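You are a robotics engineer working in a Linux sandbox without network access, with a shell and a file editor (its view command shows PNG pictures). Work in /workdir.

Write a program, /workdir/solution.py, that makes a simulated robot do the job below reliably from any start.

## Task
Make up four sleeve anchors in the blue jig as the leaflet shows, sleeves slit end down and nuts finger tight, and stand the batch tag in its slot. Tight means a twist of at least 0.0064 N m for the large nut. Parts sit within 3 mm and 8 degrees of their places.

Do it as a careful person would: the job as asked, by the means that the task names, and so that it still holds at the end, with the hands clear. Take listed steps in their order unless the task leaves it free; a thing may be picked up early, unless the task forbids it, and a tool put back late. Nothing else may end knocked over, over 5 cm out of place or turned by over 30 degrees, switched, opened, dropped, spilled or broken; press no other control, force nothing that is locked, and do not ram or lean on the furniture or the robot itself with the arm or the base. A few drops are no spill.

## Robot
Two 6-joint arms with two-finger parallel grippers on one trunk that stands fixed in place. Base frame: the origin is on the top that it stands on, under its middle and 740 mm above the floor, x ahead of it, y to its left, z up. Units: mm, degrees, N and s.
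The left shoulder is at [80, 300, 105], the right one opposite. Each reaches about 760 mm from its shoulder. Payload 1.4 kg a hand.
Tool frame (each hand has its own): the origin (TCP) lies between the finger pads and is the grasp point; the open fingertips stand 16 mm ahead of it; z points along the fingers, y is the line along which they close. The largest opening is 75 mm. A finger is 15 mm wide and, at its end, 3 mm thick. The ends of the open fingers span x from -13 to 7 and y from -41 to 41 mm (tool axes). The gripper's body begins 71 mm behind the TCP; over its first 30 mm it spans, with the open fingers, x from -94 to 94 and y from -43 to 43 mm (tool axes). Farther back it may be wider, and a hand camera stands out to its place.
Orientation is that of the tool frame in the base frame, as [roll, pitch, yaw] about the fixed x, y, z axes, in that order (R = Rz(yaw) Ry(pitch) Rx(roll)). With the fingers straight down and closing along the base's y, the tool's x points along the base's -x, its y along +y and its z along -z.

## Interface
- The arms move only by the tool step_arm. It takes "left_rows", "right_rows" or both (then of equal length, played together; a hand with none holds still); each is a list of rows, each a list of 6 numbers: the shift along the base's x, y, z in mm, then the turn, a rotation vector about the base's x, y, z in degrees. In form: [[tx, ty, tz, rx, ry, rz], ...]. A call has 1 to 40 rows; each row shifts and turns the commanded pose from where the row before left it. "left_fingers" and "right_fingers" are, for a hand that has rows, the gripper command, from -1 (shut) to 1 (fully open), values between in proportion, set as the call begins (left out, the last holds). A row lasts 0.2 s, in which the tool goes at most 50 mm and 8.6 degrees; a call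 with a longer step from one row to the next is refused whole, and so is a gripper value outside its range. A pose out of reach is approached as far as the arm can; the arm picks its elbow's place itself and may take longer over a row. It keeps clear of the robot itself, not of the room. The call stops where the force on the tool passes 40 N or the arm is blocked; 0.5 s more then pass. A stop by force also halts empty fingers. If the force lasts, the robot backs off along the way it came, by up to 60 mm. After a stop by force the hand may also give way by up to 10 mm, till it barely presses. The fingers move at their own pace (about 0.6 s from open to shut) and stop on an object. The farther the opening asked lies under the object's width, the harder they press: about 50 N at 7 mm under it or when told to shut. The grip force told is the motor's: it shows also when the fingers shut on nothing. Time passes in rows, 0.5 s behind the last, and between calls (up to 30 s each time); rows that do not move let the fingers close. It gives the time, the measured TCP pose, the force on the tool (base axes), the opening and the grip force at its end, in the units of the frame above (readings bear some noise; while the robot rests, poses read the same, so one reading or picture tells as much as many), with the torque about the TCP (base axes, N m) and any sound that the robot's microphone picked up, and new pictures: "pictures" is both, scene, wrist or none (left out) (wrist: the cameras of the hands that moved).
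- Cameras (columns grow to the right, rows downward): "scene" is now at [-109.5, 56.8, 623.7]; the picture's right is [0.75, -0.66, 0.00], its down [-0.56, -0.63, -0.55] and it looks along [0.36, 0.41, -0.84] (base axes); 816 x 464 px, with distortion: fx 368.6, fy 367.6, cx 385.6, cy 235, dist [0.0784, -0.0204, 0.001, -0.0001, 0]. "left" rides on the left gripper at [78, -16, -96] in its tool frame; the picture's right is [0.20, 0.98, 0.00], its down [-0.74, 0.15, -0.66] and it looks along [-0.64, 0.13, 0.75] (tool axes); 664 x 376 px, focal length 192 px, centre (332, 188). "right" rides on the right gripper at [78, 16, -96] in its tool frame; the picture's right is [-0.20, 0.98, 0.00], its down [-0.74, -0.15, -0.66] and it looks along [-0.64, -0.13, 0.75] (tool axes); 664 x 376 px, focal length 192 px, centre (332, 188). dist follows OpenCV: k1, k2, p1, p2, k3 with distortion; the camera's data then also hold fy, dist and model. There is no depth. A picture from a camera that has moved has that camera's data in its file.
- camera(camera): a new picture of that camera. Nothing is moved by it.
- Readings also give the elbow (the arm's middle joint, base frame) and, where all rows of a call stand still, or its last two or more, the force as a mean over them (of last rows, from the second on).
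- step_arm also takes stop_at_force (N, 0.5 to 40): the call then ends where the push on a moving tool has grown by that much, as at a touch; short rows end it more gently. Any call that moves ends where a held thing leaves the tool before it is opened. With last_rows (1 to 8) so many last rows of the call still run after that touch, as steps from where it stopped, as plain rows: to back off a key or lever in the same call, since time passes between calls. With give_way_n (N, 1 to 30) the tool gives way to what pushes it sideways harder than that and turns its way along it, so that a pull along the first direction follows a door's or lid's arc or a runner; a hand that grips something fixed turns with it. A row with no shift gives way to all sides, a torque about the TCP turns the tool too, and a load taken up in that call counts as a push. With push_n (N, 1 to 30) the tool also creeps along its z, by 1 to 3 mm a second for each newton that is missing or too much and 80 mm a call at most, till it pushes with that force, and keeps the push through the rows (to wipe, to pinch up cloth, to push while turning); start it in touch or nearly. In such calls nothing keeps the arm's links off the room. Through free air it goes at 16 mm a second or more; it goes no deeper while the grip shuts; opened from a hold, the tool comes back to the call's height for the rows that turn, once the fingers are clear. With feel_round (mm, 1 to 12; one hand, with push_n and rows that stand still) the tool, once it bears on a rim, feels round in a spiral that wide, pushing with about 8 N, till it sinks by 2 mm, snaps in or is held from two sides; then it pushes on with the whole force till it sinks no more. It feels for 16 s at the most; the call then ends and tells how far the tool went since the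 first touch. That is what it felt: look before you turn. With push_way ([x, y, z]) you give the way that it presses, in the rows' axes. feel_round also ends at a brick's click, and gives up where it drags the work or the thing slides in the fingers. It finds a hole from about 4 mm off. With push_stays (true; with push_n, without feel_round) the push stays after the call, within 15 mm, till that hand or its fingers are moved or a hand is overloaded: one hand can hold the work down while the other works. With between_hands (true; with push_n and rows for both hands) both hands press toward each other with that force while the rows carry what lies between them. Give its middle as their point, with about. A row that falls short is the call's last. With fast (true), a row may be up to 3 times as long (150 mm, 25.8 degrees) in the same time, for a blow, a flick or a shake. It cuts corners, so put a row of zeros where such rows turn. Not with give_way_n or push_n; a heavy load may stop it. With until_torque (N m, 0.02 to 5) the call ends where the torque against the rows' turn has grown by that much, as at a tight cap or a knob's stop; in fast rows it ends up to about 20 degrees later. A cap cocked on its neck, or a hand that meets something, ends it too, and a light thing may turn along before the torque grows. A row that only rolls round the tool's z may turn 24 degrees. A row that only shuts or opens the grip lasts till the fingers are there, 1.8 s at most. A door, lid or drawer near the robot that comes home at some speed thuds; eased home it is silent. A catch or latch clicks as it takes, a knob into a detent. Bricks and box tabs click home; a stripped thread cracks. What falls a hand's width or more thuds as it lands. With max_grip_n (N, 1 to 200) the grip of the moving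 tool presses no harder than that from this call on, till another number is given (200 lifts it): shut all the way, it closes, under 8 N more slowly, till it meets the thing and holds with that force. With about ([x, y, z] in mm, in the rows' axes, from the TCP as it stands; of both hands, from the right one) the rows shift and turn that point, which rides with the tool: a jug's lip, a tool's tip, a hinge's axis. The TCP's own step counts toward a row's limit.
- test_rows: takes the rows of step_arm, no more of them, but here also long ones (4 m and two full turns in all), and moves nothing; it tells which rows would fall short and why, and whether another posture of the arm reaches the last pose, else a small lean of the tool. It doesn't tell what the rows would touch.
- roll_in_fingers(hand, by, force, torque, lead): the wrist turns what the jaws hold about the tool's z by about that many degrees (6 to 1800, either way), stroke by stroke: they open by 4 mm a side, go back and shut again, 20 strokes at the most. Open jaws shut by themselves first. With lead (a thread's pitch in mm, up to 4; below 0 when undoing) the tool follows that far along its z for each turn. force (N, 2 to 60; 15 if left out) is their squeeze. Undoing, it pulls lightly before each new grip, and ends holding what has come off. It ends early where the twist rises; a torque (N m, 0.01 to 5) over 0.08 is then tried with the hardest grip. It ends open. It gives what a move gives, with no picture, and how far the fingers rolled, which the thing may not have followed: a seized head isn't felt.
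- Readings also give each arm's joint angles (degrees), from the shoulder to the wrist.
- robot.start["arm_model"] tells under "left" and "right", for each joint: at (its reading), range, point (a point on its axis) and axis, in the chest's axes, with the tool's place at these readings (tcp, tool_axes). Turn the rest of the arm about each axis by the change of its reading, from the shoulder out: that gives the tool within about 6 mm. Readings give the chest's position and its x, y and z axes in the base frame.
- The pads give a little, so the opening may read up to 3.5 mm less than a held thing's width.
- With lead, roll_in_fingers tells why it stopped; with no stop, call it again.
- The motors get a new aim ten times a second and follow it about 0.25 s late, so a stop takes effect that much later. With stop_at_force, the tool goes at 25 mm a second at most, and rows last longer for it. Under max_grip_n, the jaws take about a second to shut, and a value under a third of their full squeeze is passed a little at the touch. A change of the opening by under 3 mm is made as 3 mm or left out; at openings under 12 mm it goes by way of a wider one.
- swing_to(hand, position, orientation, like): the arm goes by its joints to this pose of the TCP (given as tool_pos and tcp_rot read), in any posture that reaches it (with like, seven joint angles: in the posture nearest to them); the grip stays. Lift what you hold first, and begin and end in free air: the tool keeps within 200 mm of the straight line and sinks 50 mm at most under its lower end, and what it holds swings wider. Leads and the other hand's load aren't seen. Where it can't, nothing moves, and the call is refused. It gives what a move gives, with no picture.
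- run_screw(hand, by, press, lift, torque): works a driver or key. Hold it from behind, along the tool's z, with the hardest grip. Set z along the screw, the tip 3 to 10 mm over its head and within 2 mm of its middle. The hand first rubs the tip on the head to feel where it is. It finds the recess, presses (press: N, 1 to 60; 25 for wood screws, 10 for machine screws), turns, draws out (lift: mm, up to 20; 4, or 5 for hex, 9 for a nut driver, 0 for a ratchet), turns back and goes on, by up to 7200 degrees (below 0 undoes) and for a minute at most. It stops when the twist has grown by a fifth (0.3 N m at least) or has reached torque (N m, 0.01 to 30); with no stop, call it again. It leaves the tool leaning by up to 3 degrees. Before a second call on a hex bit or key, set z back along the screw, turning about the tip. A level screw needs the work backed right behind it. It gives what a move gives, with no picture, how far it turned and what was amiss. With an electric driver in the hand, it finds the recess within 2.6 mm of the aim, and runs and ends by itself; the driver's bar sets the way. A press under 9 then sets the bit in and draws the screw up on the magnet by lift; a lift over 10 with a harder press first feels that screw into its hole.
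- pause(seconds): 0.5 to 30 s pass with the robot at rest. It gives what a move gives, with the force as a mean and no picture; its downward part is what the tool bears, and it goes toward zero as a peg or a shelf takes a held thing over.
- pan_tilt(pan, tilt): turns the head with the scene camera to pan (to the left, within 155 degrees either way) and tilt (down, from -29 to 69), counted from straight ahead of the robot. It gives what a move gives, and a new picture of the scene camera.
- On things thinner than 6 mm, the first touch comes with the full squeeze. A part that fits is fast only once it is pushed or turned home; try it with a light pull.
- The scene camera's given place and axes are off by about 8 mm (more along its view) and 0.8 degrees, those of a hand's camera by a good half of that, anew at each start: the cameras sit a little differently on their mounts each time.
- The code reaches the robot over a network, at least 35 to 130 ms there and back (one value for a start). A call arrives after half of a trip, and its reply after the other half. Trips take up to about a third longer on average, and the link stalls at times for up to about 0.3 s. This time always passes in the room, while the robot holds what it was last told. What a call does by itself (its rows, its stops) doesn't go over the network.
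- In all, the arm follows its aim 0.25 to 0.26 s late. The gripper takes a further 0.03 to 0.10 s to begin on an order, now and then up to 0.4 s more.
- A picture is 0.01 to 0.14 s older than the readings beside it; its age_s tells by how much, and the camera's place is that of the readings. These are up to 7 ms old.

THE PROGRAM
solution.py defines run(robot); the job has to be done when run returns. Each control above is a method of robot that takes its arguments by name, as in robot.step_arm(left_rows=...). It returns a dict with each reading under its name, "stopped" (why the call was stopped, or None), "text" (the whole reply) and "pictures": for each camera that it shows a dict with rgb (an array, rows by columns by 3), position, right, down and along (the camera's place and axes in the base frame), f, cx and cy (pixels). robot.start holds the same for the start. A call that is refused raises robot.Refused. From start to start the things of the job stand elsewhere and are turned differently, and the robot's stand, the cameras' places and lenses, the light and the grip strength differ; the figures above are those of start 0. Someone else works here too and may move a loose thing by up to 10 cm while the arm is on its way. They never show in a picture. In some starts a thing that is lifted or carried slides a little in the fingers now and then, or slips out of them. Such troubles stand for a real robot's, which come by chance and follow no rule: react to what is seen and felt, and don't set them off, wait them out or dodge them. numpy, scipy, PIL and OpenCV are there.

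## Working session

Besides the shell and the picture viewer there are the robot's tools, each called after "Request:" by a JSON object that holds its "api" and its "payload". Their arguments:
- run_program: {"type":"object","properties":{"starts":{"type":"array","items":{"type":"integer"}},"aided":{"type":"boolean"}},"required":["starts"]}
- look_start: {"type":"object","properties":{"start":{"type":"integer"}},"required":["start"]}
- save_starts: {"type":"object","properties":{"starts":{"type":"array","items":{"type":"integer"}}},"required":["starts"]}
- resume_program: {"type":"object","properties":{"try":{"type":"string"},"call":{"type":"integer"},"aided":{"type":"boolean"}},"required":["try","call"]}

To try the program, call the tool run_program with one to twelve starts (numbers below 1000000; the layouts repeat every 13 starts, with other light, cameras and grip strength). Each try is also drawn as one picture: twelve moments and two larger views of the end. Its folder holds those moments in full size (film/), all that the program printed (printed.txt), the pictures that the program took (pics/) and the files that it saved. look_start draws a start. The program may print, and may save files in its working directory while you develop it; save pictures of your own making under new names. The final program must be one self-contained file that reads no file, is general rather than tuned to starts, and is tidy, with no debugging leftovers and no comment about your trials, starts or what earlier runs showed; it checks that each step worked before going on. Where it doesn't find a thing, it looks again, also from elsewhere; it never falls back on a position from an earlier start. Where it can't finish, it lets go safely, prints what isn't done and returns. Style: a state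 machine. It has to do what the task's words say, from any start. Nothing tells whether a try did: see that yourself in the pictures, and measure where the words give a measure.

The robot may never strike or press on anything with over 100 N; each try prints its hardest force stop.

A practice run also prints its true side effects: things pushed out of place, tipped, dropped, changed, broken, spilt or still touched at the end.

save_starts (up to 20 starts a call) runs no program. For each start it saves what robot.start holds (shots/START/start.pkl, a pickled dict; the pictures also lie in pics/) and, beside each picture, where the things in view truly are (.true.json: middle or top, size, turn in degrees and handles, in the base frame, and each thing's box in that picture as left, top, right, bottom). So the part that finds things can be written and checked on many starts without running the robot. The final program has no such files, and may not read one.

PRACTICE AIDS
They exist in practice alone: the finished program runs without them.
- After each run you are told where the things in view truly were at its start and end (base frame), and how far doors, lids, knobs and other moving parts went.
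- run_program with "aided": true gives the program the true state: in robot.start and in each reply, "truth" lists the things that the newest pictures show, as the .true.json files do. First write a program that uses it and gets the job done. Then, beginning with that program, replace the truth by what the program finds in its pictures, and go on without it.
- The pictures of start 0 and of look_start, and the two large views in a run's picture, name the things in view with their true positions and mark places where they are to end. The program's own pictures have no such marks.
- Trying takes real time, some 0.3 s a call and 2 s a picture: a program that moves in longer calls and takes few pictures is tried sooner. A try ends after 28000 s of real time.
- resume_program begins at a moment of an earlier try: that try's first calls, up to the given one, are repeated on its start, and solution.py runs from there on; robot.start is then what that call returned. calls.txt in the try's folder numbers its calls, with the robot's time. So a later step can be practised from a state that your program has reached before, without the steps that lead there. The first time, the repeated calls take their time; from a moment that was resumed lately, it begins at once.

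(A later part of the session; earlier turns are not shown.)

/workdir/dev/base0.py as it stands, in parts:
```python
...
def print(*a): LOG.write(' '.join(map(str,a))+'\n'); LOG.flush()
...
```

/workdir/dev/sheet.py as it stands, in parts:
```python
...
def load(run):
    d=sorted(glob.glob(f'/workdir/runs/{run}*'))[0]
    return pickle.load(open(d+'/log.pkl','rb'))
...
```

```bash
cd /workdir; cat src/g_eye.py
```

```text
# ---------------------------------------------------------------- the hand's camera

HOUSING_IN_VIEW = [Box([-95, -75, -100], [10, 75, -66])]


class Eye:
    """Takes pictures with the hand's camera and keeps the world and the held part up to date."""

    def __init__(self, hand):
        self.hand, self.arm, self.world, self.stock = hand, hand.arm, hand.world, hand.stock
        self.picture = self.bare = None

    def look(self, block=None, tag=''):
        """Take in the newest picture. Returns how well that block was seen where it is expected."""
        world, hand = self.world, self.hand
        if "left" not in self.arm.reply["pictures"]:
            hand.follow([], free=False, look=True)
        picture = self.picture = Picture(self.arm.reply["pictures"]["left"])
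        world.moved()
        text, before = f'  [{self.arm.robot.n}] {tag}:', world.tool()[:3, 3]  # dev
        if hand.kind is None and self.arm.width > 25:
            fingers = world.see_fingers(picture)
            text += f' h{fingers.score * 100:.0f}'  # dev
        tool = world.view("hand", world.x)
        picture.cover(world.fingers() + HOUSING_IN_VIEW, tool, 1)
        self.bare = copy(picture)
        picture.cover(world.fingers() + HOUSING_IN_VIEW, tool, 3)
        if hand.kind:
            picture.cover([hand.kind.bulk], tool @ hand.held, 5)
        score = 0.0
        if block in world.found:
            fit = world.track(picture, block, self.stock.shapes(block))
            score = fit.score * (fit.count >= 60)
            text += f' {block} {fit.score * 100:.0f}/{fit.count}'  # dev
        note(text, 'shift', world.tool()[:3, 3] - before)  # dev
        keep(tag=tag, x=world.x, P=world.P, command=self.arm.command, sag=self.arm.sag, held=hand.held, kind=hand.kind and hand.kind.name, kept=deepcopy(self.stock.kept), fitted=deepcopy(self.stock.fitted))  # dev
        return score

    def find(self, block):
        """Whether the block is in the newest picture, where it was or anywhere else."""
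        world, shapes = self.world, self.stock.shapes(block)
        known = world.measure(self.picture, block, shapes, world.x, world.P, ()) if block in world.found else None
        fit = world.find(self.picture, block, shapes, 0.42 if known is None else max(0.42, known.score + 0.08))
        note('    find', block, known and (round(known.score, 2), known.count), fit and (round(fit.score, 2), fit.count), world.x[world.PLACES[block]])  # dev
        if fit is None and known is not None:
            fit = world.track(self.picture, block, shapes)
        keep(x=world.x, P=world.P)  # dev
        return fit is not None and fit.score > 0.42 and fit.count > 100

    def gauge(self):
        """Measure where the part sits in the fingers. Returns whether it was seen there."""
        hand, kind = self.hand, self.hand.kind
        picture = self.bare.only_green() if kind is TAG else self.bare
        tool = self.world.view("hand", self.world.x)
        spread = spread_about(kind.grip, (0.6, 0.25, 1.0), (0.4, 1.5, 2 if kind is NUT else 0.1))
        fit = picture.fit(kind.outline, tool @ hand.taken @ pose(z=(inv(hand.taken) @ hand.held)[2, 3]), spread)
        slides = np.arange(-4, (kind.bulk.corners[:, 2].max() + 16 - kind.grip), 2)
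        other = best_fit(picture, kind.outline, [tool @ hand.taken @ pose(z=-s) for s in slides], spread)
        note(f'    gauge {fit.score:.2f}/{fit.count} {worth(fit):.0f}', six(inv(tool @ hand.taken) @ fit.pose), f'other {other.score:.2f}/{other.count} {worth(other):.0f}', six(inv(tool @ hand.taken) @ other.pose), truth_of(self))  # dev
        if worth(other) > worth(fit) + 3:
            fit = other
        if fit.score > 0.42:
            hand.held = inv(tool) @ fit.pose
        return fit.score > 0.42

    def measure(self, kind, block, guesses, around=()):
        """Fit of a part that has about one of these poses in a block, and the pose at which it is seen."""
        picture = self.bare.only_green() if kind is TAG else self.bare
        view = self.world.view(block, self.world.x)
        spread = spread_about(0, (0.7, 0.7, 0.6), {"nut": (0.4, 0.4, 2), "tag": (2, 2, 1)}.get(kind.name, (0.4, 0.4, 0.1)))
        fit = best_fit(picture, [*kind.outline, *around], [view @ guess for guess in guesses], spread)
        return fit, inv(view) @ fit.pose
```

```bash
cd /workdir; cat src/h_job.py; cat dev/hook.py; cat dev/x6.py
```

```text
# ---------------------------------------------------------------- the job

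ANCHORS = [(0, HOLES[k]) for k in (2, 1, 3, 0)]
ORDER = [(kind, place) for kind in STACK for place in ANCHORS] + [(TAG, tuple(SLOT.mean(0)[:2]))]
JIG_VIEWS = ((170, 10, 150, 0, 0), (170, -10, 150, 0, -50), (170, 0, 150, 0, 45), (170, 0, 190, 22, 20))
USUAL_BEARING = {"jig": 0, "rack": -55, "board": 65}
NUDGES = ((0, 0), (0, 0), (1.3, 0), (-1.3, 0), (0, 1.3), (0, -1.3), (0, 0))
TIGHT = 0.0064         # N m


class GiveUp(Exception):
    """This step cannot be done."""


class Job:
    """The state machine. Each state is a method that returns the next one."""

    def __init__(self, robot):
        self.arm, self.stock = Arm(robot), Stock()
        self.world = World(self.arm)
        self.hand = Hand(self.arm, self.world, self.stock)
        self.eye = Eye(self.hand)
        self.todo, self.failures = list(ORDER), 0
        self.kind = self.place = self.spot = self.grip = self.lean = None

    def run(self):
        state = self.survey
        while state:
            note(state.__name__.upper(), self.kind and self.kind.name, self.place, 't', self.arm.reply['time'])  # dev
            try:
                state = state()
            except Dropped:
                note('DROPPED', self.arm.reply['text'][:1500])  # dev
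                state = self.lost
            except Stopped as why:
                note('STOPPED', why)  # dev
                state = self.recover
            except GiveUp as why:
                print(f"Stopping: {why}.")
                state = self.finish

    # ------------------------------------------------------------ finding things

    def survey(self):
        hand = self.hand
        hand.travel(hand.polar(260, 0, 165, 5))
        for k, view in enumerate(JIG_VIEWS):
            hand.travel(hand.polar(*view), left_fingers=(1, 0.3, 0.3, 0)[k], look=True)
            self.eye.look("jig", 'survey')
            if "jig" not in self.world.found:
                self.eye.find("jig")
        for block in ("jig", "board", "rack"):
            if block not in self.world.found:
                self.seek(block)
        return self.choose

    def seek(self, block):
        """Look for a block from one place after another."""
        hand = self.hand
        first = hand.bearing(self.world.place(block)[:3, 3]) if block in self.world.found else USUAL_BEARING[block]
        for radius, z, lean in ((260, 210, 18), (330, 230, 28), (200, 180, 12)):
            for offset in (0, 25, -25, 50, -50, 80, -80):
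                if abs(first + offset) < 110:
                    hand.travel(hand.polar(radius, first + offset, z, lean), look=True)
                    self.eye.look(None, 'seek')
                    if self.eye.find(block):
                        return
        raise GiveUp(f"the {block} was not found")

    def choose(self):
        if not self.todo:
            return self.finish
        self.kind, self.place = self.todo[0]
        if not self.stock.kept[self.kind.name]:
            raise GiveUp(f"no {self.kind.name} is left")
        holder = self.world.place(self.kind.holder)
        self.spot = min(self.stock.kept[self.kind.name], key=lambda s: norm(apply(holder, [*s, 0])[:2] - self.hand.foot))
        return self.approach

    # ------------------------------------------------------------ taking a part

    def kept_part(self, yaw=None):
        """Pose of the chosen part in its holder."""
        return self.world.place(self.kind.holder) @ pose(*self.spot, self.kind.foot, rz=90 if yaw is None else yaw)

    def plan_grip(self, part, period):
        """The most upright grip that reaches the part, can lift it and touches nothing else."""
        hand, kind = self.hand, self.kind
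        point, balls = apply(part, [0, 0, kind.grip]), hand.obstacles()
        bearing = hand.bearing(point)
        turns = wrap(heading(part[:2, 0]) - bearing, period) + period * np.array([0, 1, -1]) if period \
            else np.array([0, 20, -20, 40, -40, 60, -60])
        balls = balls[norm(balls[:, :2] - point[:2], axis=1) > (30 if kind is TAG else 14)]
        for lean in kind.leans:
            for turn in sorted(turns[abs(turns) < 100], key=abs):
                grip = hand_pose(point, bearing + turn, lean)
                if all(hand.joints(pose(z=z) @ grip, 3) is not None for z in (0, kind.lift - kind.foot)) \
                        and hand.clearance(grip, balls, kind.opening, tips=False) > 6:
                    note('    grip lean', lean, 'turn', turn, 'r', norm(point[:2] - hand.foot), 'gap', hand.clearance(grip, balls, kind.opening, tips=False))  # dev
                    return grip, lean
        raise GiveUp(f"the {kind.name} is out of reach")

    def approach(self):
        hand, eye, kind = self.hand, self.eye, self.kind
        middle = self.world.place(kind.holder)[:3, 3]
        radius = np.clip(norm(middle[:2] - hand.foot) - 55, 200, 310)
        hand.travel(hand.polar(radius, hand.bearing(middle), 165, 12), left_fingers=kind.opening / 37.5 - 1, look=True)
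        eye.look(None, kind.name + ' watch')
        if not eye.find(kind.holder):
            self.seek(kind.holder)
        period, yaw = {"nut": 60, "tag": 180}.get(kind.name), None
        for _ in range(2 if kind is NUT else 1):
            grip, self.lean = self.plan_grip(self.kept_part(yaw), period)
            hand.travel(hand.highest(grip, kind.bulk.corners[:, 2].max() + 30 - kind.grip), look=True)
            if eye.look(kind.holder, kind.name + ' above') < 0.42:
                return self.retry
            if kind is NUT and yaw is None:
                fit, seen = eye.measure(NUT, "board", [pose(*self.spot, NUT.foot, rz=a) for a in range(0, 60, 5)])
                yaw = heading(seen[:2, 0])
                note('    nut yaw', yaw, fit.score, six(seen)[:3], (90 + 13 * (3 - PEGS.index(self.spot[0])) + 30) % 60)  # dev
        self.grip = inv(self.world.place(kind.holder)) @ grip
        self.grip[:3, 3] = *self.spot, kind.foot + kind.grip
        return self.take

    def take(self):
        hand, kind = self.hand, self.kind
        holder = self.world.place(kind.holder)
        hand.slide(pose(z=4) @ holder @ self.grip, step=8, stop_at_force=15)
        hand.settle(holder @ self.grip, within=0.8, tries=2)
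        self.eye.look(kind.holder, kind.name + ' around')
        holder = self.world.place(kind.holder)
        hand.settle(holder @ self.grip, within=0.9, tries=3)
        hand.set_fingers(0, rest=5, max_grip_n=200)
        if not kind.widths[0] < self.arm.width < kind.widths[1]:
            note('    BAD WIDTH', self.arm.width)  # dev
            hand.set_fingers(kind.opening)
            return self.recover
        tool = self.world.tool()
        hand.kind, hand.held = kind, inv(tool) @ pose(*self.kept_part()[:3, 3], rz=heading(-tool[:2, 0]))
        hand.held[1, 3] = 0
        hand.taken = hand.held
        self.stock.kept[kind.name].remove(self.spot)
        return self.lift

    def lift(self):
        hand, kind = self.hand, self.kind
        start = self.world.tool()
        hand.slide(pose(z=min(32, kind.lift - kind.foot)) @ start, step=6, free=False, rest=0)
        hand.slide(hand.highest(start, max(kind.lift, kind.mouth) + 20 - kind.foot), step=20, look=True)
        self.eye.look(None, kind.name + ' lifted')
        self.eye.gauge()
        return self.carry

    # ------------------------------------------------------------ fitting it

    def over(self, z, nudge=(0, 0), out=0):
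        """The tool's pose that holds the part upright with its foot at that height over its place."""
        jig = self.world.place("jig")
        point = apply(jig, [*np.add(self.place, nudge), z])
        yaw = self.hand.bearing(point)
        point[:2] += out * np.array([np.cos(np.radians(yaw)), np.sin(np.radians(yaw))])
        if self.kind is TAG:
            yaw += wrap(heading(jig[:2, 1]) - yaw, 180)
        elif self.kind is NUT:
            yaw += 30
        elif self.lean > 14:
            yaw += 42 if yaw < heading(jig[:2, 0]) + 2 else -46
        return self.hand.carrying(pose(*point, rz=yaw))

    def carry(self):
        hand, kind = self.hand, self.kind
        hand.travel(hand.highest(self.over(kind.mouth + 15, out=55), 10 if kind.mouth > 50 else 35), look=True)
        self.eye.look("jig", kind.name + ' near')
        if not self.eye.gauge():
            note('    NOT SEEN')  # dev
        return self.aim

    def aim(self):
        hand, kind = self.hand, self.kind
        hand.slide(self.over(kind.mouth + 16), look=True)
        self.eye.look("jig", kind.name + ' high')
        self.eye.gauge()
        hand.slide(self.over(kind.mouth + 5), step=5)
        hand.settle(self.over(kind.mouth + 5), hand.held[:3, 3], tries=3)
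        self.eye.look("jig", kind.name + ' hover')
        self.eye.gauge()
        return self.insert

    def lower(self, heights, nudge=(0, 0), step=6):
        """Lower the part through these heights until it rests on something. Returns its foot's height."""
        for z in heights:
            self.hand.slide(self.over(z, nudge), step=step, free=False, rest=0)
            foot = self.hand.part()[:3, 3]
            note('    down', z, 'err', foot - apply(self.over(z) @ self.hand.held, [0, 0, 0]))  # dev
            if foot[2] > z + 3.5:
                break
        return foot[2]

    def insert(self):
        hand, kind, nudge = self.hand, self.kind, NUDGES[self.failures % len(NUDGES)]
        hand.settle(self.over(kind.mouth + 4, nudge), hand.held[:3, 3])
        foot = self.lower(kind.mouth + np.array([2, 0, -2, -5, -8]), nudge)
        if kind is NUT:
            return self.start_thread if abs(foot - kind.mouth) < 4 else self.recover
        return self.seat if foot < kind.mouth - 4 else self.recover

    def seat(self):
        hand, kind = self.hand, self.kind
        stages = {60, 42, 37, 33} if kind is SLEEVE else set()
        stages |= set(kind.seat + np.array([10, 3, -1, -5, -10, -15, -20]))
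        foot = self.lower(sorted((z for z in stages if z < hand.part()[2, 3] - 3), reverse=True))
        for nudge in NUDGES[2:]:
            if foot > kind.seat + 2.5:
                foot = self.lower([foot - 5, kind.seat - 5], nudge)
        note('    seated', foot, kind.seat)  # dev
        hand.slide(self.over(foot), free=False, rest=0)
        self.let_go()
        return self.check

    def let_go(self):
        self.hand.kind = None
        self.hand.set_fingers(self.kind.opening)
        self.stock.fitted[self.kind.name].append(self.place)

    def inspect(self):
        """Rise clear of the anchors and measure the part just fitted: its fit and its pose in the jig."""
        hand, kind, tool, jig = self.hand, self.kind, self.world.tool(), self.world.place("jig")
        hand.slide(hand.highest(tool, (100 if kind is TAG else 142) - tool[2, 3]), step=10, look=kind is not TAG)
        turns = [pose(rz=a) for a in range(0, 60 if kind is NUT else 1, 10)]
        if kind is TAG:
            hand.travel(hand_pose(apply(jig, [*self.place, 100]), heading(jig[:2, 0]), 12), look=True)
            turns = [pose(z=28, rx=a) @ pose(z=-28, rz=-90) for a in range(-24, 25, 4)]
        self.eye.look("jig", kind.name + ' check')
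        around = [Rod(0, 0, radius, -kind.seat, top - kind.seat, "")
                  for radius, top in {"bolt": [(23, 35)], "sleeve": [(23, 35), (6, 108)], "washer": [(6, 108)]}.get(kind.name, [])]
        guesses = [pose(*self.place, kind.seat + z) @ turn for z in np.arange(-2, 20, 1.5) for turn in turns]
        fit, seen = self.eye.measure(kind, "jig", guesses, around)
        note(f'    inspect {fit.score:.2f}/{fit.count}', six(seen) - [*self.place, kind.seat, 0, 0, 0], truth_at(self, kind, apply(self.world.place('jig'), [*self.place, kind.seat + 20])))  # dev
        return fit, seen

    def check(self):
        self.inspect()
        return self.done

    def done(self):
        self.todo.pop(0)
        self.failures = 0
        return self.choose

    # ------------------------------------------------------------ running a nut down

    def axis(self):
        return apply(self.world.place("jig"), [*self.place, 0])[:2]

    def start_thread(self):
        hand, tool = self.hand, self.world.tool()
        yaw, point = heading(-tool[:2, 0]), np.r_[self.axis(), tool[2, 3]]
        hand.spin((point - [0, 0, 4], point - [0, 0, 4.6]), (yaw, yaw - 120), self.lean, step=12)
        hand.slide(pose(z=point[2] - 0.6 - self.world.tool()[2, 3]) @ self.world.tool(), free=False, rest=0)
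        self.let_go()
        return self.run_down

    def run_down(self):
        fit, seen = self.inspect()
        if seen[2, 3] < NUT.seat + 5:
            return self.tighten
        winder = Winder(self.hand, self.axis(), min(seen[2, 3], NUT.mouth - 0.6))
        winder.begin()
        for stroke in range(int((winder.height - NUT.seat) / winder.PITCH * 2)):
            if stroke:
                winder.turn_back()
            winder.turn(4 if stroke < 2 else 1, 20)
            winder.let_go()
        return self.retry

    def tighten(self):
        winder, twists = Winder(self.hand, self.axis(), NUT.seat + 1), []
        winder.begin()
        for stroke in range(3):
            if stroke:
                winder.turn_back()
            winder.turn(10, 200)
            loaded = self.hand.twist(8)
            winder.ease()
            winder.let_go()
            twists.append(loaded - self.hand.twist(8))
            note('    twist', loaded * 100, twists[-1] * 100)  # dev
        return self.check

    # ------------------------------------------------------------ troubles, and the end

    def retry(self):
        self.failures += 1
        if self.failures > 8:
            raise GiveUp(f"the {self.kind.name} could not be fitted")
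        if self.place in self.stock.fitted[self.kind.name]:
            return self.run_down if self.kind is NUT else self.check
        return self.carry if self.hand.kind else self.choose

    def recover(self):
        tool = self.world.tool()
        self.hand.slide(self.hand.highest(tool, 25 if self.hand.kind else max(0, 142 - tool[2, 3])), step=8, free=False)
        return self.retry

    def lost(self):
        self.hand.kind = None
        self.hand.follow([], rest=10, look=True, left_fingers=0)  # dev
        self.eye.look(None, 'lost')  # dev
        note(self.arm.reply.get('truth'))  # dev
        raise GiveUp(f"the {self.kind.name} was dropped")

    def finish(self):
        for kind, place in self.todo:
            print(f"Not done: the {kind.name} at {place[1]:.0f} mm along the jig.")
        try:
            tool = self.world.tool()
            self.hand.slide(self.hand.highest(tool, max(0, 145 - tool[2, 3])))
            self.hand.travel(self.hand.polar(290, 0, 185, 15), look=True)
            self.eye.look("jig", 'end')  # dev
        except (Stopped, Dropped):
            print("The hand could not be parked.")


def run(robot):
    robot = Spy(robot)  # dev
    try:  # dev
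        Job(robot).run()  # dev
    finally:  # dev
        dump()  # dev
    return  # dev
    Job(robot).run()

# ---- development logging
import pickle, time
np.set_printoptions(precision=2, suppress=True, linewidth=220)
DEV = open('dev.txt', 'w'); LOG = []
def note(*a):
    DEV.write(' '.join(f'{v:.2f}' if isinstance(v, (float, np.floating)) else str(v) for v in a) + '\n'); DEV.flush()
class Spy:
    def __init__(s, robot):
        s.robot, s.start, s.Refused, s.n = robot, robot.start, robot.Refused, 0
        LOG.append(dict(n=0, call='start', kw={}, reply=s.strip(robot.start)))
    @staticmethod
    def strip(r):
        r = dict(r); r['pictures'] = {k: {a: b for a, b in v.items() if a != 'rgb'} for k, v in r.get('pictures', {}).items()}
        return r
    def __getattr__(s, name):
        def call(**kw):
            s.n += 1
            r = getattr(s.robot, name)(**kw)
            LOG.append(dict(n=s.n, call=name, kw=kw, reply=s.strip(r)))
            return r
        return call
def keep(**kw): LOG[-1].setdefault('dev', {}).update({k: (v.copy() if hasattr(v, 'copy') else v) for k, v in kw.items()})
def dump(): pickle.dump(LOG, open('log.pkl', 'wb'))
from copy import deepcopy
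NAMES={'bolt':'long anchor bolt','sleeve':'long slit sleeve','washer':'large washer','nut':'large nut','tag':'batch tag'}
def truth_at(obj,kind,p):
    ts=[t for t in obj.arm.reply.get('truth',[]) if t['name']==NAMES[kind.name]]
    t=min(ts,key=lambda t:norm(np.array(t['centre'])-p),default=None)
    return '' if t is None or norm(np.array(t['centre'])-p)>60 else ('TRUTH',t['centre'],t['yaw'],t['tilt'])
def truth_of(eye):
    k=eye.hand.kind; c=apply(eye.hand.part(),[0,0,k.bulk.corners[:,2].max()/2]); t=truth_at(eye,k,c)
    return t and ('TRUTH',(np.array(t[1])-c).round(1).tolist(),t[3])

def _short(self):
    self.inspect()
    return self.done
Job.run_down = _short
```

```bash
cd /workdir; cat dev/off.py dev/lib.py dev/view.py dev/sum.sh dev/t24.py; cat dev/dry.py; ls shots; ls runs/019_start4; ls runs/019_start4/film
```

```text
import sys,pickle,glob,time,os,json; sys.path[:0]=['/workdir/dev','/workdir']
import numpy as np
from sheet import sheet, plot
np.set_printoptions(precision=2,suppress=True,linewidth=200)
note=keep=lambda *a,**k:None
truth_at=truth_of=lambda *a:''
from copy import deepcopy
for f in sorted(glob.glob('/workdir/src/[a-y]_*.py')): exec(compile(open(f).read(),f,'exec'))
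def draw(pic,items,s=2):
    im=cv2.resize(pic.rgb,None,fx=s,fy=s,interpolation=cv2.INTER_CUBIC)
    for k,(shapes,T) in enumerate(items):
        for p in pic.visible(shapes,T)[1]: cv2.circle(im,tuple(((p+.5)*s*16-8).round().astype(int).tolist()),16,[(255,0,0),(255,255,0),(0,255,255),(255,0,255)][k%4],-1,cv2.LINE_AA,4)
    return im
def zoom(pic,items,point,s=6,h=35):
    c=np.clip(pic.project(point).astype(int),h,np.array([664,376])-h); return draw(pic,items,s)[(c[1]-h)*s:(c[1]+h)*s,(c[0]-h)*s:(c[0]+h)*s]
class FakeRobot:
    def __init__(s,start): s.start=start
K={k.name:k for k in (*STACK,TAG)}
exec(open('/workdir/dev/off.py').read())
from PIL import Image
class Run:
    def __init__(s,name):
        s.dir=sorted(glob.glob(f'/workdir/runs/{name}*'))[0]; s.L=pickle.load(open(s.dir+'/log.pkl','rb')); s.by={d['n']:d for d in s.L}
        s.files={}
        for cam in ('left','scene','right'):
            for n,f in zip([d['n'] for d in s.L if cam in d['reply']['pictures']],sorted(glob.glob(f'{s.dir}/pics/*_{cam}.png'),key=lambda f:int(f.split('/')[-1].split('_')[0]))): s.files[n,cam]=f
    def reply(s,n):
        r=dict(s.by[n]['reply']); r['pictures']={k:dict(v,rgb=np.array(Image.open(s.files[n,k]).convert('RGB'))) for k,v in r['pictures'].items()}; return r
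    def looks(s,word=''): return [d['n'] for d in s.L if word in d.get('dev',{}).get('tag','\0') and 'dev' in d and 'tag' in d['dev']]
    def world(s,n):
        if not hasattr(s,'W'): s.arm=Arm(FakeRobot(s.reply(0))); s.W=World(s.arm); s.W.found={'hand','jig','rack','board'}
        r=s.reply(n); s.arm.read(r); d=s.by[n]['dev']; s.W.x,s.W.P=d['x'].copy(),d['P'].copy(); return s.W,Picture(r['pictures']['left']),d
def crop(im,box,s):
    x,y,w,h=box; return cv2.resize(im[y:y+h,x:x+w],None,fx=s,fy=s,interpolation=cv2.INTER_CUBIC)
def series(name):
    R=Run(name); arm=Arm(FakeRobot(R.L[0]['reply'])); T=arm.reading.copy(); C=[arm.q];Q=[arm.q];N=[0];F=[0]
    for e in R.L[1:]:
        if e['call']=='test_rows': continue
        if e['call']!='step_arm' or 'reach' in e['reply']['text'] or e['reply']['stopped']: break
        for r in e['kw']['left_rows']:
            p=T[:3,3]+r[:3]; T=pose(0,0,0,*r[3:])@T; T[:3,3]=p
        arm.read(e['reply']); C.append(arm.chain.inverse(T,arm.q)); Q.append(arm.q); N.append(len(e['kw']['left_rows'])); F.append(e['reply']['left_ft_force'][2])
    return map(np.array,(C,Q,N,F))
exec(open('/workdir/dev/lib.py').read())
if 1:
    R=Run(sys.argv[1]); ns=eval(sys.argv[2]) if sys.argv[2][0] in '[r' else R.looks(sys.argv[2]); box=eval(sys.argv[3]) if len(sys.argv)>3 else (0,0,664,376); s=float(sys.argv[4]) if len(sys.argv)>4 else 1
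    ims=[crop(R.reply(n)['pictures']['left']['rgb'],box,s) for n in ns]
    sheet(ims,'/workdir/tmp/a.png',max(1,int(1600/ims[0].shape[1])),[f"{n} {R.by[n].get('dev',{}).get('tag','')}" for n in ns])
#!/bin/bash
# summary of troubles in runs
for d in "$@"; do echo "== $d"; grep -E "RECOVER|STOPPED|DROPPED|BAD|NOT SEEN|seek|RETAKE|LOST|sound" $d/dev.txt | cut -c1-200 | head -${N:-12}
python3 - $d <<'P'
import sys,re,numpy as np
L=open(sys.argv[1]+'/dev.txt').read().split('\n'); kind=None; g={}; ins={}; tw=[]; seat={}; fnd=[]; jig=[]
for l in L:
    if l.startswith('APPROACH'): kind=l.split()[1]
    m=re.match(r'\s+gauge (\S+)/(\d+) \S+ \[(.*?)\] other (\S+)/(\d+) \S+ \[(.*?)\]',l)
    if m:
        z=float(m[3].split()[2]); g.setdefault(kind,[]).append(max(float(m[1]),float(m[4])))
        if abs(z)>3 or abs(float(m[6].split()[2]))>4: print('   slide',kind,l[:200])
    m=re.match(r'\s+inspect (\S+)/(\d+) \[(.*?)\](.*)',l)
    if m: ins.setdefault(kind,[]).append(f'{m[1]}:{float(m[3].split()[2]):.1f}'+(m[3]+m[4] if kind=='tag' else ''))
    m=re.match(r'\s+twist (\S+) (\S+)',l)
    if m: tw.append(float(m[2]))
    m=re.match(r'\s+seated (\S+) (\S+)',l)
    if m: seat.setdefault(kind,[]).append(round(float(m[1])-float(m[2]),1))
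    m=re.search(r' jig (\d+)/(\d+)',l)
    if m and int(m[2])>=60: jig.append(int(m[1]))
    m=re.search(r' (rack|board) (\d+)/(\d+)',l)
    if m and int(m[3])>=60: fnd.append(int(m[2]))
print('   gauge min',{k:min(v) for k,v in g.items()},'jig',sorted(jig)[:3],'holder',sorted(fnd)[:3]); print('   inspect',ins); print('   seat',seat); print('   twist',tw)
P
done
exec(open('/workdir/dev/lib.py').read())
ims=[]
for name in ('019_start8','019_start3'):
    R=Run(name)
    for n in (2,3,4,5):
        W,pic,d=R.world(n); pic.cover(W.fingers()+HOUSING_IN_VIEW,W.view('hand',W.x),3)
        print(name,n,W.x[:17],W.x[23:26])
        T=W.view('jig',W.x)
        f=pic.fit(BLOCKS['jig'],T,np.diag([15,15,15,5,5,5])**2.,'blue',(24,16,10,6,4)); print('   free',f.score,f.count,six(inv(T)@f.pose))
        if name[-1]=='8': ims.append(draw(pic,[(BLOCKS['jig'],T),(BLOCKS['jig'],f.pose)],2)[0:500,200:1100])
sheet(ims,'/workdir/tmp/a.png',2)
import sys,os,pickle,glob,json,time
os.makedirs('/workdir/tmp/dry',exist_ok=True); os.chdir('/workdir/tmp/dry')
exec(compile(open('/workdir/solution.py').read(),'/workdir/solution.py','exec'))
from scipy.spatial.transform import Rotation as Rot
def blocks(s):
    T=json.load(open(glob.glob(f'/workdir/shots/{s}/pics/*scene.true.json')[0]))['things']
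    for f in glob.glob(f'/workdir/shots/{s}/pics/*left.true.json'): T+=json.load(open(f))['things']
    tag=[t for t in T if 'tag' in t['name']][0]; yaw=tag['yaw']-90; board=(*apply(pose(*tag['centre'][:2],rz=yaw),[120,0,0])[:2],yaw)
    P=np.unique([t['centre'][:2] for t in T if 'bolt' in t['name']]+[t['centre'][:2] for t in T if 'sleeve' in t['name']],axis=0); yaw=[t for t in T if 'bolt' in t['name']][0]['yaw']-90
    L=apply(pose(rz=-yaw),np.c_[P,P[:,0]*0]); c=(L.max(0)+L.min(0))/2; rack=(*apply(pose(rz=yaw),c)[:2],yaw)
    return rack,board,len(P)
class Fake:
    Refused=Exception
    def __init__(s,start):
        s.start=start; s.arm=Arm(s); s.T=s.arm.reading.copy(); s.q=s.arm.q; s.t=0; s.w=75; s.minm=99; s.gap={}
    def step_arm(s,left_rows,left_fingers=None,fast=False,**kw):
        assert 0<len(left_rows)<=40,len(left_rows)
        for r in left_rows:
            assert norm(r[:3])<=50*(1+2*fast) and norm(r[3:])<=8.6*(1+2*fast),(r,fast)
            p=s.T[:3,3]+r[:3]; s.T=pose(0,0,0,*r[3:])@s.T; s.T[:3,3]=p; s.q=s.arm.chain.inverse(s.T,s.q); s.t+=.2
            s.minm=min(s.minm,s.arm.chain.margin(s.q))
        s.t+=.7
        if left_fingers is not None: s.w=(left_fingers+1)*37.5 or np.mean(J.kind.widths)
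        if J.kind and 'jig' in J.world.found:
            b=J.hand.obstacles(); b=b[norm(b[:,:2]-s.T[:2,3],axis=1)>25]; k=J.hand.kind; J.hand.kind=None; g=J.hand.clearance(s.T,b,s.w,False); J.hand.kind=k; s.gap[J.kind.name]=min(s.gap.get(J.kind.name,99),round(g))
        a=np.zeros(7); a[JOINTS]=s.q
        return {'left_tcp_rot':Rot.from_matrix(s.T[:3,:3]).as_euler('xyz',True),'left_tool_pos':s.T[:3,3].copy(),'left_gripper_width':s.w,'left_ft_force':[0,0,0],'left_wrist_torque':[0,0,0.03*(s.w<22)],'left_joint angles':a,'stopped':None,'text':'','time':s.t,'pictures':{}}
FRICTION=1e-6
Eye.look=lambda s,b=None,t='':1; Eye.gauge=lambda s:True
def find(s,b): s.world.found.add(b); return True
Eye.find=find
def measure(s,kind,block,guesses,around=()):
    part=guesses[0].copy()
    if block=='jig': part=pose(*J.place,kind.seat+(10 if kind is NUT and J.failures==0 else 0))
    return Fit(0,0,0,.8,50),part@pose(rz=np.random.uniform(0,60)*(kind is NUT))
Eye.measure=measure
low=Job.lower
def lower(s,heights,*a,**k):
    floor=s.kind.mouth if s.kind is NUT else s.kind.seat
    return low(s,[max(z,floor) for z in heights],*a,**k)
Job.lower=lower
for s in (map(int,sys.argv[1:]) if sys.argv[1:] else range(13)):
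    st=pickle.load(open(f'/workdir/shots/{s}/start.pkl','rb')); rack,board,n=blocks(s); F=Fake(st); DEV=open(f'dev{s}.txt','w'); LOG.clear(); J=Job(Spy(F))
    J.world.x[23:32]=np.r_[201+14*(s%2),215 if s in (4,6) else 308,0,rack,board]; t0=time.time(); J.run(); DEV.close(); txt=open(f'dev{s}.txt').read().split('\n')
    print(s,n,'todo',len(J.todo),'t %.0f'%F.t,'calls',J.arm.robot.n,'cpu %.0f'%(time.time()-t0),'margin %.1f'%F.minm,'stops',sum('STOPPED' in l for l in txt),'gaps',sorted(float(l.split()[-1]) for l in txt if 'travel' in l)[:4],F.gap,'legs',[sum(f'legs {k}' in l for l in txt) for k in (1,2,3)])
    print('    ',' '.join(f"{l.split()[2]}/{float(l.split()[4]):.0f}" for l in txt if 'grip lean' in l))
0
1
10
11
12
2
3
4
5
6
7
8
9
calls.txt
dev.txt
film
film.png
log.pkl
pics
printed.txt
solution.py
00_0s.png
01_22s.png
02_38s.png
03_51s.png
04_68s.png
05_87s.png
06_108s.png
07_130s.png
08_159s.png
09_180s.png
10_213s.png
11_248s.png
```

View /workdir/start0/pics/000_scene.png

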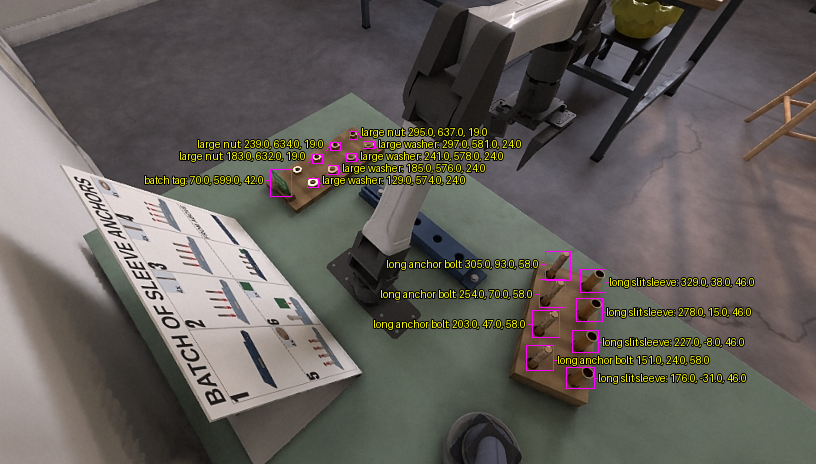

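```bash
cd /workdir; tail -40 runs/019_start4/dev.txt | cut -c1-900; echo; grep -n -B25 -A3 RECOVER runs/019_start7/dev.txt | cut -c1-220 | head -90
```

```text
TAKE sleeve (0, 28) t 228.00
      . 124 [ 135.17 -123.22   58.62] F [-0.5 -0.1  2.1] w 30.40  
      . 125 [ 133.55 -121.54   54.72] F [0.8 1.4 0.3] w 30.40  
      . 126 [ 133.55 -121.54   54.71] F [ 0.  -0.6  0.1] w 30.40  
  [126] sleeve around: h91 rack 53/476 shift [0.14 0.04 0.05]
      . 127 [ 133.09 -121.95   53.41] F [ 0.6 -1.5  1.9] w 14.80  
LIFT sleeve (0, 28) t 235.30
      . 128 [ 133.84 -121.4    77.66] F [ 0.2  0.6 -2.1] w 14.80  
      . 129 [ 134.34 -121.76  172.18] F [-0.8  1.6 -1.5] w 0.00 stopped in row 6 (left hand): the held thing left the tool; the commanded pose is now the measured one 
DROPPED time: 238.7
left_tool_pos: [132.8, -132.3, 178.6]
left_tcp_rot: [-177.0, 23.1, 102.4]
left_ft_force: [-0.8, 1.6, -1.5]
left_wrist_torque: [-0.01, -0.05, 0.04]
left_gripper_width: 0.0
left_finger_force: 38.1
left_joint angles: [79.4, 28.1, 0.0, 57.5, 71.2, 87.8, 1.7]
left_elbow: [86.9, 158.0, 338.0]
right_tool_pos: [396.1, -295.7, 115.0]
right_tcp_rot: [179.7, -1.1, -179.9]
right_ft_force: [0.7, 0.0, -0.4]
right_wrist_torque: [-0.03, 0.01, -0.02]
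right_gripper_width: 75.0
right_finger_force: 0.1
right_joint angles: [0.5, 25.3, 0.0, 76.1, 79.7, 89.7, 0.4]
right_elbow: [193.0, -299.1, 343.9]
left joints allow a turn about the tool's z of: [120.0, -120.0]
chest position: [0.1, 0.0, 105.0]
chest axes: [[1.0, 0.0, 0.0], [0.0, 1.0, 0.0], [0.0, 0.0, 1.0]]
head pan, tilt: [24.3, 56.7]
stopped in row 6 (left hand): the held thing left the tool; the commanded pose is now the measured one
LOST sleeve (0, 28) t 238.70
      . 130 [ 134.33 -121.75  172.47] F [0.1 0.  0.2] w 38.00  
  [130] lost: h83 shift [0.01 0.01 0.  ]
[{'name': 'long anchor bolt', 'centre': [165.0, 76.0, 58.0], 'size': [16.0, 16.0, 100.0], 'yaw': 113.0, 'tilt': 0, 'foot_top_z': [8.0, 108.0]}, {'name': 'long slit sleeve', 'centre': [308.0, -149.0, 46.0], 'size': [16.0, 16.0, 76.0], 'yaw': 91.0, 'tilt': 0, 'foot_top_z': [8.0, 84.0]}, {'name': 'long anchor bolt', 'centre': [165.0, 244.0, 58.0], 'size': [16.0, 16.0, 100.0], 'yaw': 155.0, 'tilt': 0, 'foot_top_z': [8.0, 108.0]}, {'name': 'long slit sleeve', 'centre': [252.0, -140.0, 46.0], 'size': [16.0, 16.0, 76.0], 'yaw': 56.0, 'tilt': 0, 'foot_top_z': [8.0, 84.0]}, {'name': 'large washer', 'centre': [237.0, 467.0, 24.0], 'size': [24.0, 24.0, 2.0], 'yaw': 89.0, 'tilt': 0, 'foot_top_z': [23.0, 26.0]}, {'name': 'long anchor bolt', 'centre': [165.0, 132.0, 58.0], 'size': [16.0, 16.0, 100.0], 'yaw': 127.0, 'tilt': 0, 'foot_top_z': [8.0, 108.0]}, {'name': 'long slit sleeve', 'centre': [197.0, 
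FINISH sleeve (0, 28) t 241.60
      . 131 [ 134.08 -121.8   172.4 ] F [-0.4  0.  -0.1] w 38.00  
    travel legs 1 gap 75.10
      . 132 [349.41 301.82 184.79] F [ 2.9 -0.6  2. ] w 38.00  
  [132] end: h91 jig 0/0 shift [-0.    0.01 -0.  ]

786-      . 330 [293.1  588.55 132.71] F [-2.1 -2.7 -1.9] w 21.10  
787-  [330] washer lifted: shift [0. 0. 0.]
788-    gauge 0.60/35 9 [-0.41  0.01 -0.91  0.01  0.09 -0.  ] other 0.60/35 9 [ 0.09  0.04 -1.75  0.01 -0.27  0.  ] ('TRUTH', [-12.3, -1.6, -0.9], 1)
789-CARRY washer (0, -84) t 540.60
790-    travel legs 1 gap 43.67
791-      . 331 [276.51 201.82 141.04] F [ 0.6 -0.8  0.2] w 21.10  
792-  [331] washer near: jig 89/56 shift [0. 0. 0.]
793-    gauge 0.63/35 10 [-0.18  0.02 -1.23  0.01 -0.12  0.  ] other 0.63/35 10 [ 0.06  0.03 -1.81  0.01 -0.31 -0.  ] ('TRUTH', [-12.2, 2.6, 1.1], 1)
794-AIM washer (0, -84) t 546.30
795-      . 332 [224.97 226.91 134.11] F [ 0.  -0.7  1.8] w 21.10  
796-  [332] washer high: jig 58/258 shift [-0.01 -0.37 -0.03]
797-    gauge 0.58/35 8 [-0.08  0.01 -1.35  0.   -0.1   0.  ] other 0.56/34 7 [-0.33  0.01 -0.74 -0.    0.38 -0.  ] ('TRUTH', [-12.8, 2.0, 1.5], 1)
798-      . 333 [226.24 225.12 123.68] F [-0.2 -0.3  0.8] w 21.10  
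799-      . 334 [226.14 225.12 123.58] F [1.1 1.1 1.1] w 21.10  
800-  [334] washer hover: jig 56/248 shift [-0.15  0.31 -0.  ]
801-    gauge 0.56/35 7 [-0.    0.01 -1.29  0.    0.08 -0.  ] other 0.57/34 8 [-0.33  0.01 -0.71  0.    0.4  -0.  ] ('TRUTH', [-12.9, 2.1, 1.1], 1)
802-INSERT washer (0, -84) t 550.70
803-      . 335 [225.86 226.12 120.24] F [2.6 0.1 2.3] w 21.10  
804-    down 110 err [-0.3   1.02 -0.66]
805-      . 336 [226.07 225.95 119.77] F [ 0.4 -0.4  0.8] w 21.10  
806-    down 108 err [-0.08  0.82  0.87]
807-      . 337 [226.17 225.65 118.37] F [ 0.8 -0.4  1.4] w 21.10  
808-    down 106 err [0.01 0.52 1.47]
809-      . 338 [226.65 225.28 117.66] F [ 2.2 -0.4  4.7] w 21.10  
810-    down 103 err [0.63 0.08 3.75]
811:RECOVER washer (0, -84) t 553.90
812-      . 339 [225.96 226.66 140.58] F [-1.7  0.9 -1.8] w 21.10  
813-RETRY washer (0, -84) t 555.40
814-CARRY washer (0, -84) t 555.40
815-    travel legs 1 gap 18.30
816-      . 340 [274.32 202.43 142.42] F [-0.7  1.5 -0.4] w 21.10  
817-  [340] washer near: jig 83/63 shift [-0.02  0.53 -0.06]
818-    gauge 0.66/35 11 [-0.08  0.03 -1.41  0.01 -0.14  0.  ] other 0.64/35 10 [-0.37  0.01 -0.8   0.    0.07 -0.  ] ('TRUTH', [-12.4, 2.6, 1.3], 0)
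819-AIM washer (0, -84) t 557.20
820-      . 341 [227.76 225.93 136.08] F [ 1.2 -1.4  0.7] w 21.10  
821-  [341] washer high: jig 61/241 shift [ 0.08 -0.32  0.13]
822-    gauge 0.65/35 11 [-0.04 -0.   -1.45  0.   -0.16 -0.  ] other 0.63/35 10 [ 0.09  0.01 -1.75  0.   -0.25  0.  ] ('TRUTH', [-12.8, 1.2, 1.5], 1)
823-      . 342 [226.62 224.96 125.17] F [ 1.2 -0.5  2. ] w 21.10  
824-      . 343 [225.92 225.17 123.97] F [2.8 0.2 1.2] w 21.10  
825-      . 344 [225.82 225.17 123.97] F [2.1 0.1 1.5] w 21.10  
826-  [344] washer hover: jig 57/246 shift [ 0.02  0.34 -0.01]
827-    gauge 0.58/35 8 [ 0.02  0.02 -1.33  0.    0.03 -0.  ] other 0.59/34 8 [-0.34  0.01 -0.74 -0.    0.36  0.  ] ('TRUTH', [-11.8, 2.0, 0.9], 1)
828-INSERT washer (0, -84) t 562.40
829-      . 345 [225.81 224.86 120.15] F [ 2.7 -0.1  1.9] w 21.10  
830-    down 110 err [-0.18 -0.29 -0.79]
831-      . 346 [226.01 224.78 118.75] F [ 0.9 -0.3  1. ] w 21.10  
832-    down 108 err [ 0.02 -0.38 -0.19]
833-      . 347 [226.03 225.21 117.78] F [ 1.3 -0.6  3.3] w 21.10  
834-    down 106 err [0.05 0.05 0.84]
835-      . 348 [226.41 224.8  117.72] F [ 1.9 -1.5  5.8] w 21.10  
836-    down 103 err [ 0.47 -0.38  3.78]
837:RECOVER washer (0, -84) t 565.60
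838-      . 349 [225.28 225.52 141.48] F [-0.7  0.7 -1.5] w 21.10  
839-RETRY washer (0, -84) t 567.10
840-CARRY washer (0, -84) t 567.10
```

View /workdir/runs/019_start4/film.png

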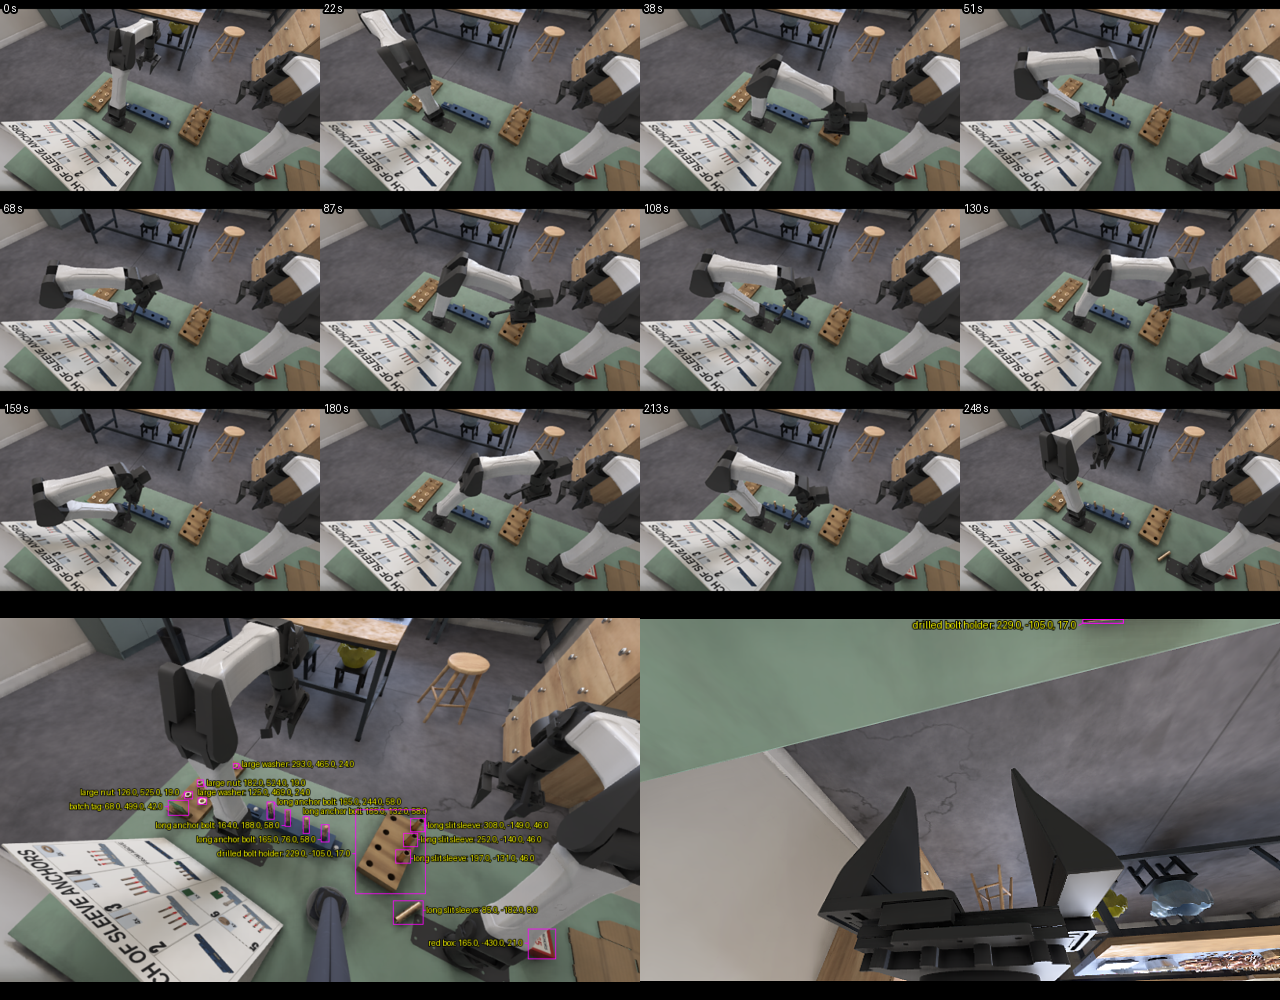

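```bash
cd /workdir; for r in runs/016* runs/017* runs/018* runs/019*; do echo $r; grep -E "survey|find|seek" $r/dev.txt | head -9 | cut -c1-150; done; python3 - <<'P'
import pickle
s=pickle.load(open('shots/0/start.pkl','rb')); print(s['arm_model']['left'])
P
```

```text
runs/016_start1
  [2] survey: h95 shift [0. 0. 0.]
    find jig None (np.float64(0.74), 431) [211.56 310.44  -1.57]
  [3] survey: h92 jig 73/231 shift [ 4.68 -6.61 -1.36]
  [4] survey: h95 jig 70/307 shift [-0.84  0.91 -0.16]
  [5] survey: h85 jig 78/315 shift [-0.79  0.89 -0.1 ]
  [6] seek: h96 shift [-0.03  0.02 -0.11]
    find board None (np.float64(0.76), 334) [253.94 584.89   2.48]
  [7] seek: h96 shift [-0.03 -0.    0.01]
    find rack None (np.float64(0.72), 716) [266.47  -9.86  23.95]
runs/017_start0
  [2] survey: h95 shift [0. 0. 0.]
    find jig None (np.float64(0.58), 434) [210.01 312.37   0.08]
  [3] survey: h84 jig 55/226 shift [-6.29 -1.06 -1.25]
  [4] survey: h96 jig 71/273 shift [-1.86  1.3  -0.42]
  [5] survey: h69 jig 61/287 shift [-2.37  0.07 -0.4 ]
  [6] seek: h88 shift [-0.02  0.04 -0.08]
    find board None (np.float64(0.63), 318) [177.96 603.5    2.65]
  [7] seek: h96 shift [ 0.07  0.   -0.02]
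    find rack None (np.float64(0.55), 759) [226.5   27.76  24.13]
runs/018_start2
  [2] survey: h96 shift [-0. -0.  0.]
    find jig None (np.float64(0.7), 438) [211.63 310.55   0.61]
  [3] survey: h96 jig 72/230 shift [-3.64  3.04  0.45]
  [4] survey: h97 jig 64/360 shift [-1.52  1.67 -0.15]
  [5] survey: h86 jig 75/308 shift [-1.05  1.37  0.2 ]
  [6] seek: h86 shift [0.05 0.01 0.03]
    find board None (np.float64(0.75), 332) [233.66 641.6    2.06]
  [7] seek: h94 shift [ 0.04 -0.02  0.  ]
    find rack None (np.float64(0.6), 678) [189.87  12.32 322.11]
runs/019_start3
  [2] survey: h96 shift [-0. -0.  0.]
    find jig None (np.float64(0.66), 431) [216.71 308.09   0.26]
  [3] survey: h83 jig 43/253 shift [ 0.04 -0.89 -0.7 ]
  [4] survey: h93 jig 67/355 shift [-0.73  2.78 -0.3 ]
  [5] survey: h82 jig 69/331 shift [4.63 1.54 1.82]
  [6] seek: h96 shift [ 0.04  0.03 -0.04]
    find board None (np.float64(0.71), 318) [196.34 590.19 358.55]
  [7] seek: h96 shift [ 0.01 -0.06 -0.04]
    find rack None (np.float64(0.61), 466) [193.62 109.85 355.16]
runs/019_start4
  [2] survey: h94 shift [-0. -0.  0.]
    find jig None None [0. 0. 0.]
  [3] survey: h94 shift [ 0. -0. -0.]
    find jig None (np.float64(0.8), 315) [166.95 153.75   2.4 ]
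  [4] survey: h93 jig 76/154 shift [-6.83  2.55  0.38]
  [5] survey: h76 jig 37/8 shift [0. 0. 0.]
  [6] seek: h94 shift [0.12 0.07 0.02]
    find board None (np.float64(0.89), 114) [174.46 508.41   0.51]
  [7] seek: h95 shift [ 0.04 -0.04  0.01]
runs/019_start5
  [2] survey: h97 shift [ 0.  0. -0.]
    find jig None (np.float64(0.71), 438) [213.3  308.99   2.19]
  [3] survey: h94 jig 72/224 shift [ 7.25 -2.5  -0.63]
  [4] survey: h93 jig 69/314 shift [-1.21  1.45 -0.28]
  [5] survey: h86 jig 80/316 shift [-0.53  0.84  0.19]
  [6] seek: h97 shift [0. 0. 0.]
    find board None (np.float64(0.79), 227) [146.21 556.01  11.54]
  [7] seek: h97 shift [ 0.01 -0.    0.01]
    find rack None (np.float64(0.65), 753) [279.9   -2.04   5.95]
runs/019_start6
  [2] survey: h98 shift [-0. -0.  0.]
    find jig None (np.float64(0.71), 375) [222.95 208.65   3.33]
  [3] survey: h91 jig 57/302 shift [6.75 1.86 0.45]
  [4] survey: h95 jig 63/279 shift [-0.53  0.47  0.  ]
  [5] survey: h83 jig 73/223 shift [-0.99  1.12  0.01]
  [6] seek: h88 shift [ 0.01  0.02 -0.04]
    find board None None [0. 0. 0.]
  [7] seek: h97 shift [-0.04  0.   -0.01]
    find board None None [0. 0. 0.]
runs/019_start7
  [2] survey: h95 shift [ 0.  0. -0.]
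    find jig None (np.float64(0.59), 414) [217.76 311.54   0.28]
  [3] survey: h94 jig 60/223 shift [ 7.59 -4.28 -0.69]
  [4] survey: h89 jig 55/285 shift [0.1  0.25 0.  ]
  [5] survey: h80 jig 58/318 shift [-0.61  0.21 -0.11]
  [6] seek: h78 shift [0.08 0.06 0.01]
    find board None (np.float64(0.64), 277) [186.32 577.82  21.56]
  [7] seek: h92 shift [ 0.06 -0.07 -0.03]
    find rack None (np.float64(0.52), 729) [213.59   5.77  -2.57]
runs/019_start8
  [2] survey: h95 shift [ 0.  0. -0.]
    find jig None (np.float64(0.42), 385) [210.61 199.92   0.36]
  [3] survey: h92 jig 29/341 shift [0.03 0.01 0.03]
  [4] survey: h96 jig 46/260 shift [1.04 1.33 0.13]
  [5] survey: h86 jig 63/181 shift [-0.72  8.01  0.52]
  [6] seek: h97 shift [ 0.02  0.01 -0.03]
    find board None (np.float64(0.73), 159) [115.75 550.   326.17]
  [7] seek: h97 shift [0.01 0.02 0.  ]
    find rack None None [-0. -0. -0.]
{'at': [0.46, 25.56, 0.0, 72.67, 82.48, 89.54, 0.54], 'range': [[-148.0, 173.0], [-88.0, 118.0], [0.0, 0.0], [2.0, 175.0], [-88.0, 88.0], [2.0, 178.0], [-118.0, 118.0]], 'point': [[60.0, 300.0, -40.9], [80.0, 299.8, 0.0], [80.0, 299.8, 0.0], [193.9, 298.9, 238.2], [445.0, 296.9, 262.5], [483.6, 296.6, 188.0], [443.6, 296.6, 153.2]], 'axis': [[0.0, 0.0, -1.0], [0.0081, 1.0, 0.0], [0.0, 0.0, 0.0], [0.0081, 1.0, 0.0], [0.0081, 1.0, 0.0], [0.9999, -0.0081, -0.0123], [0.0124, 0.0079, 0.9999]], 'slides': [False, False, False, False, False, False, False], 'tcp': [398.0, 295.5, 22.8], 'tool_axes': [[-0.9999, -0.0013, 0.0124], [-0.0014, 1.0, -0.0079], [-0.0124, -0.0079, -0.9999]]}
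```

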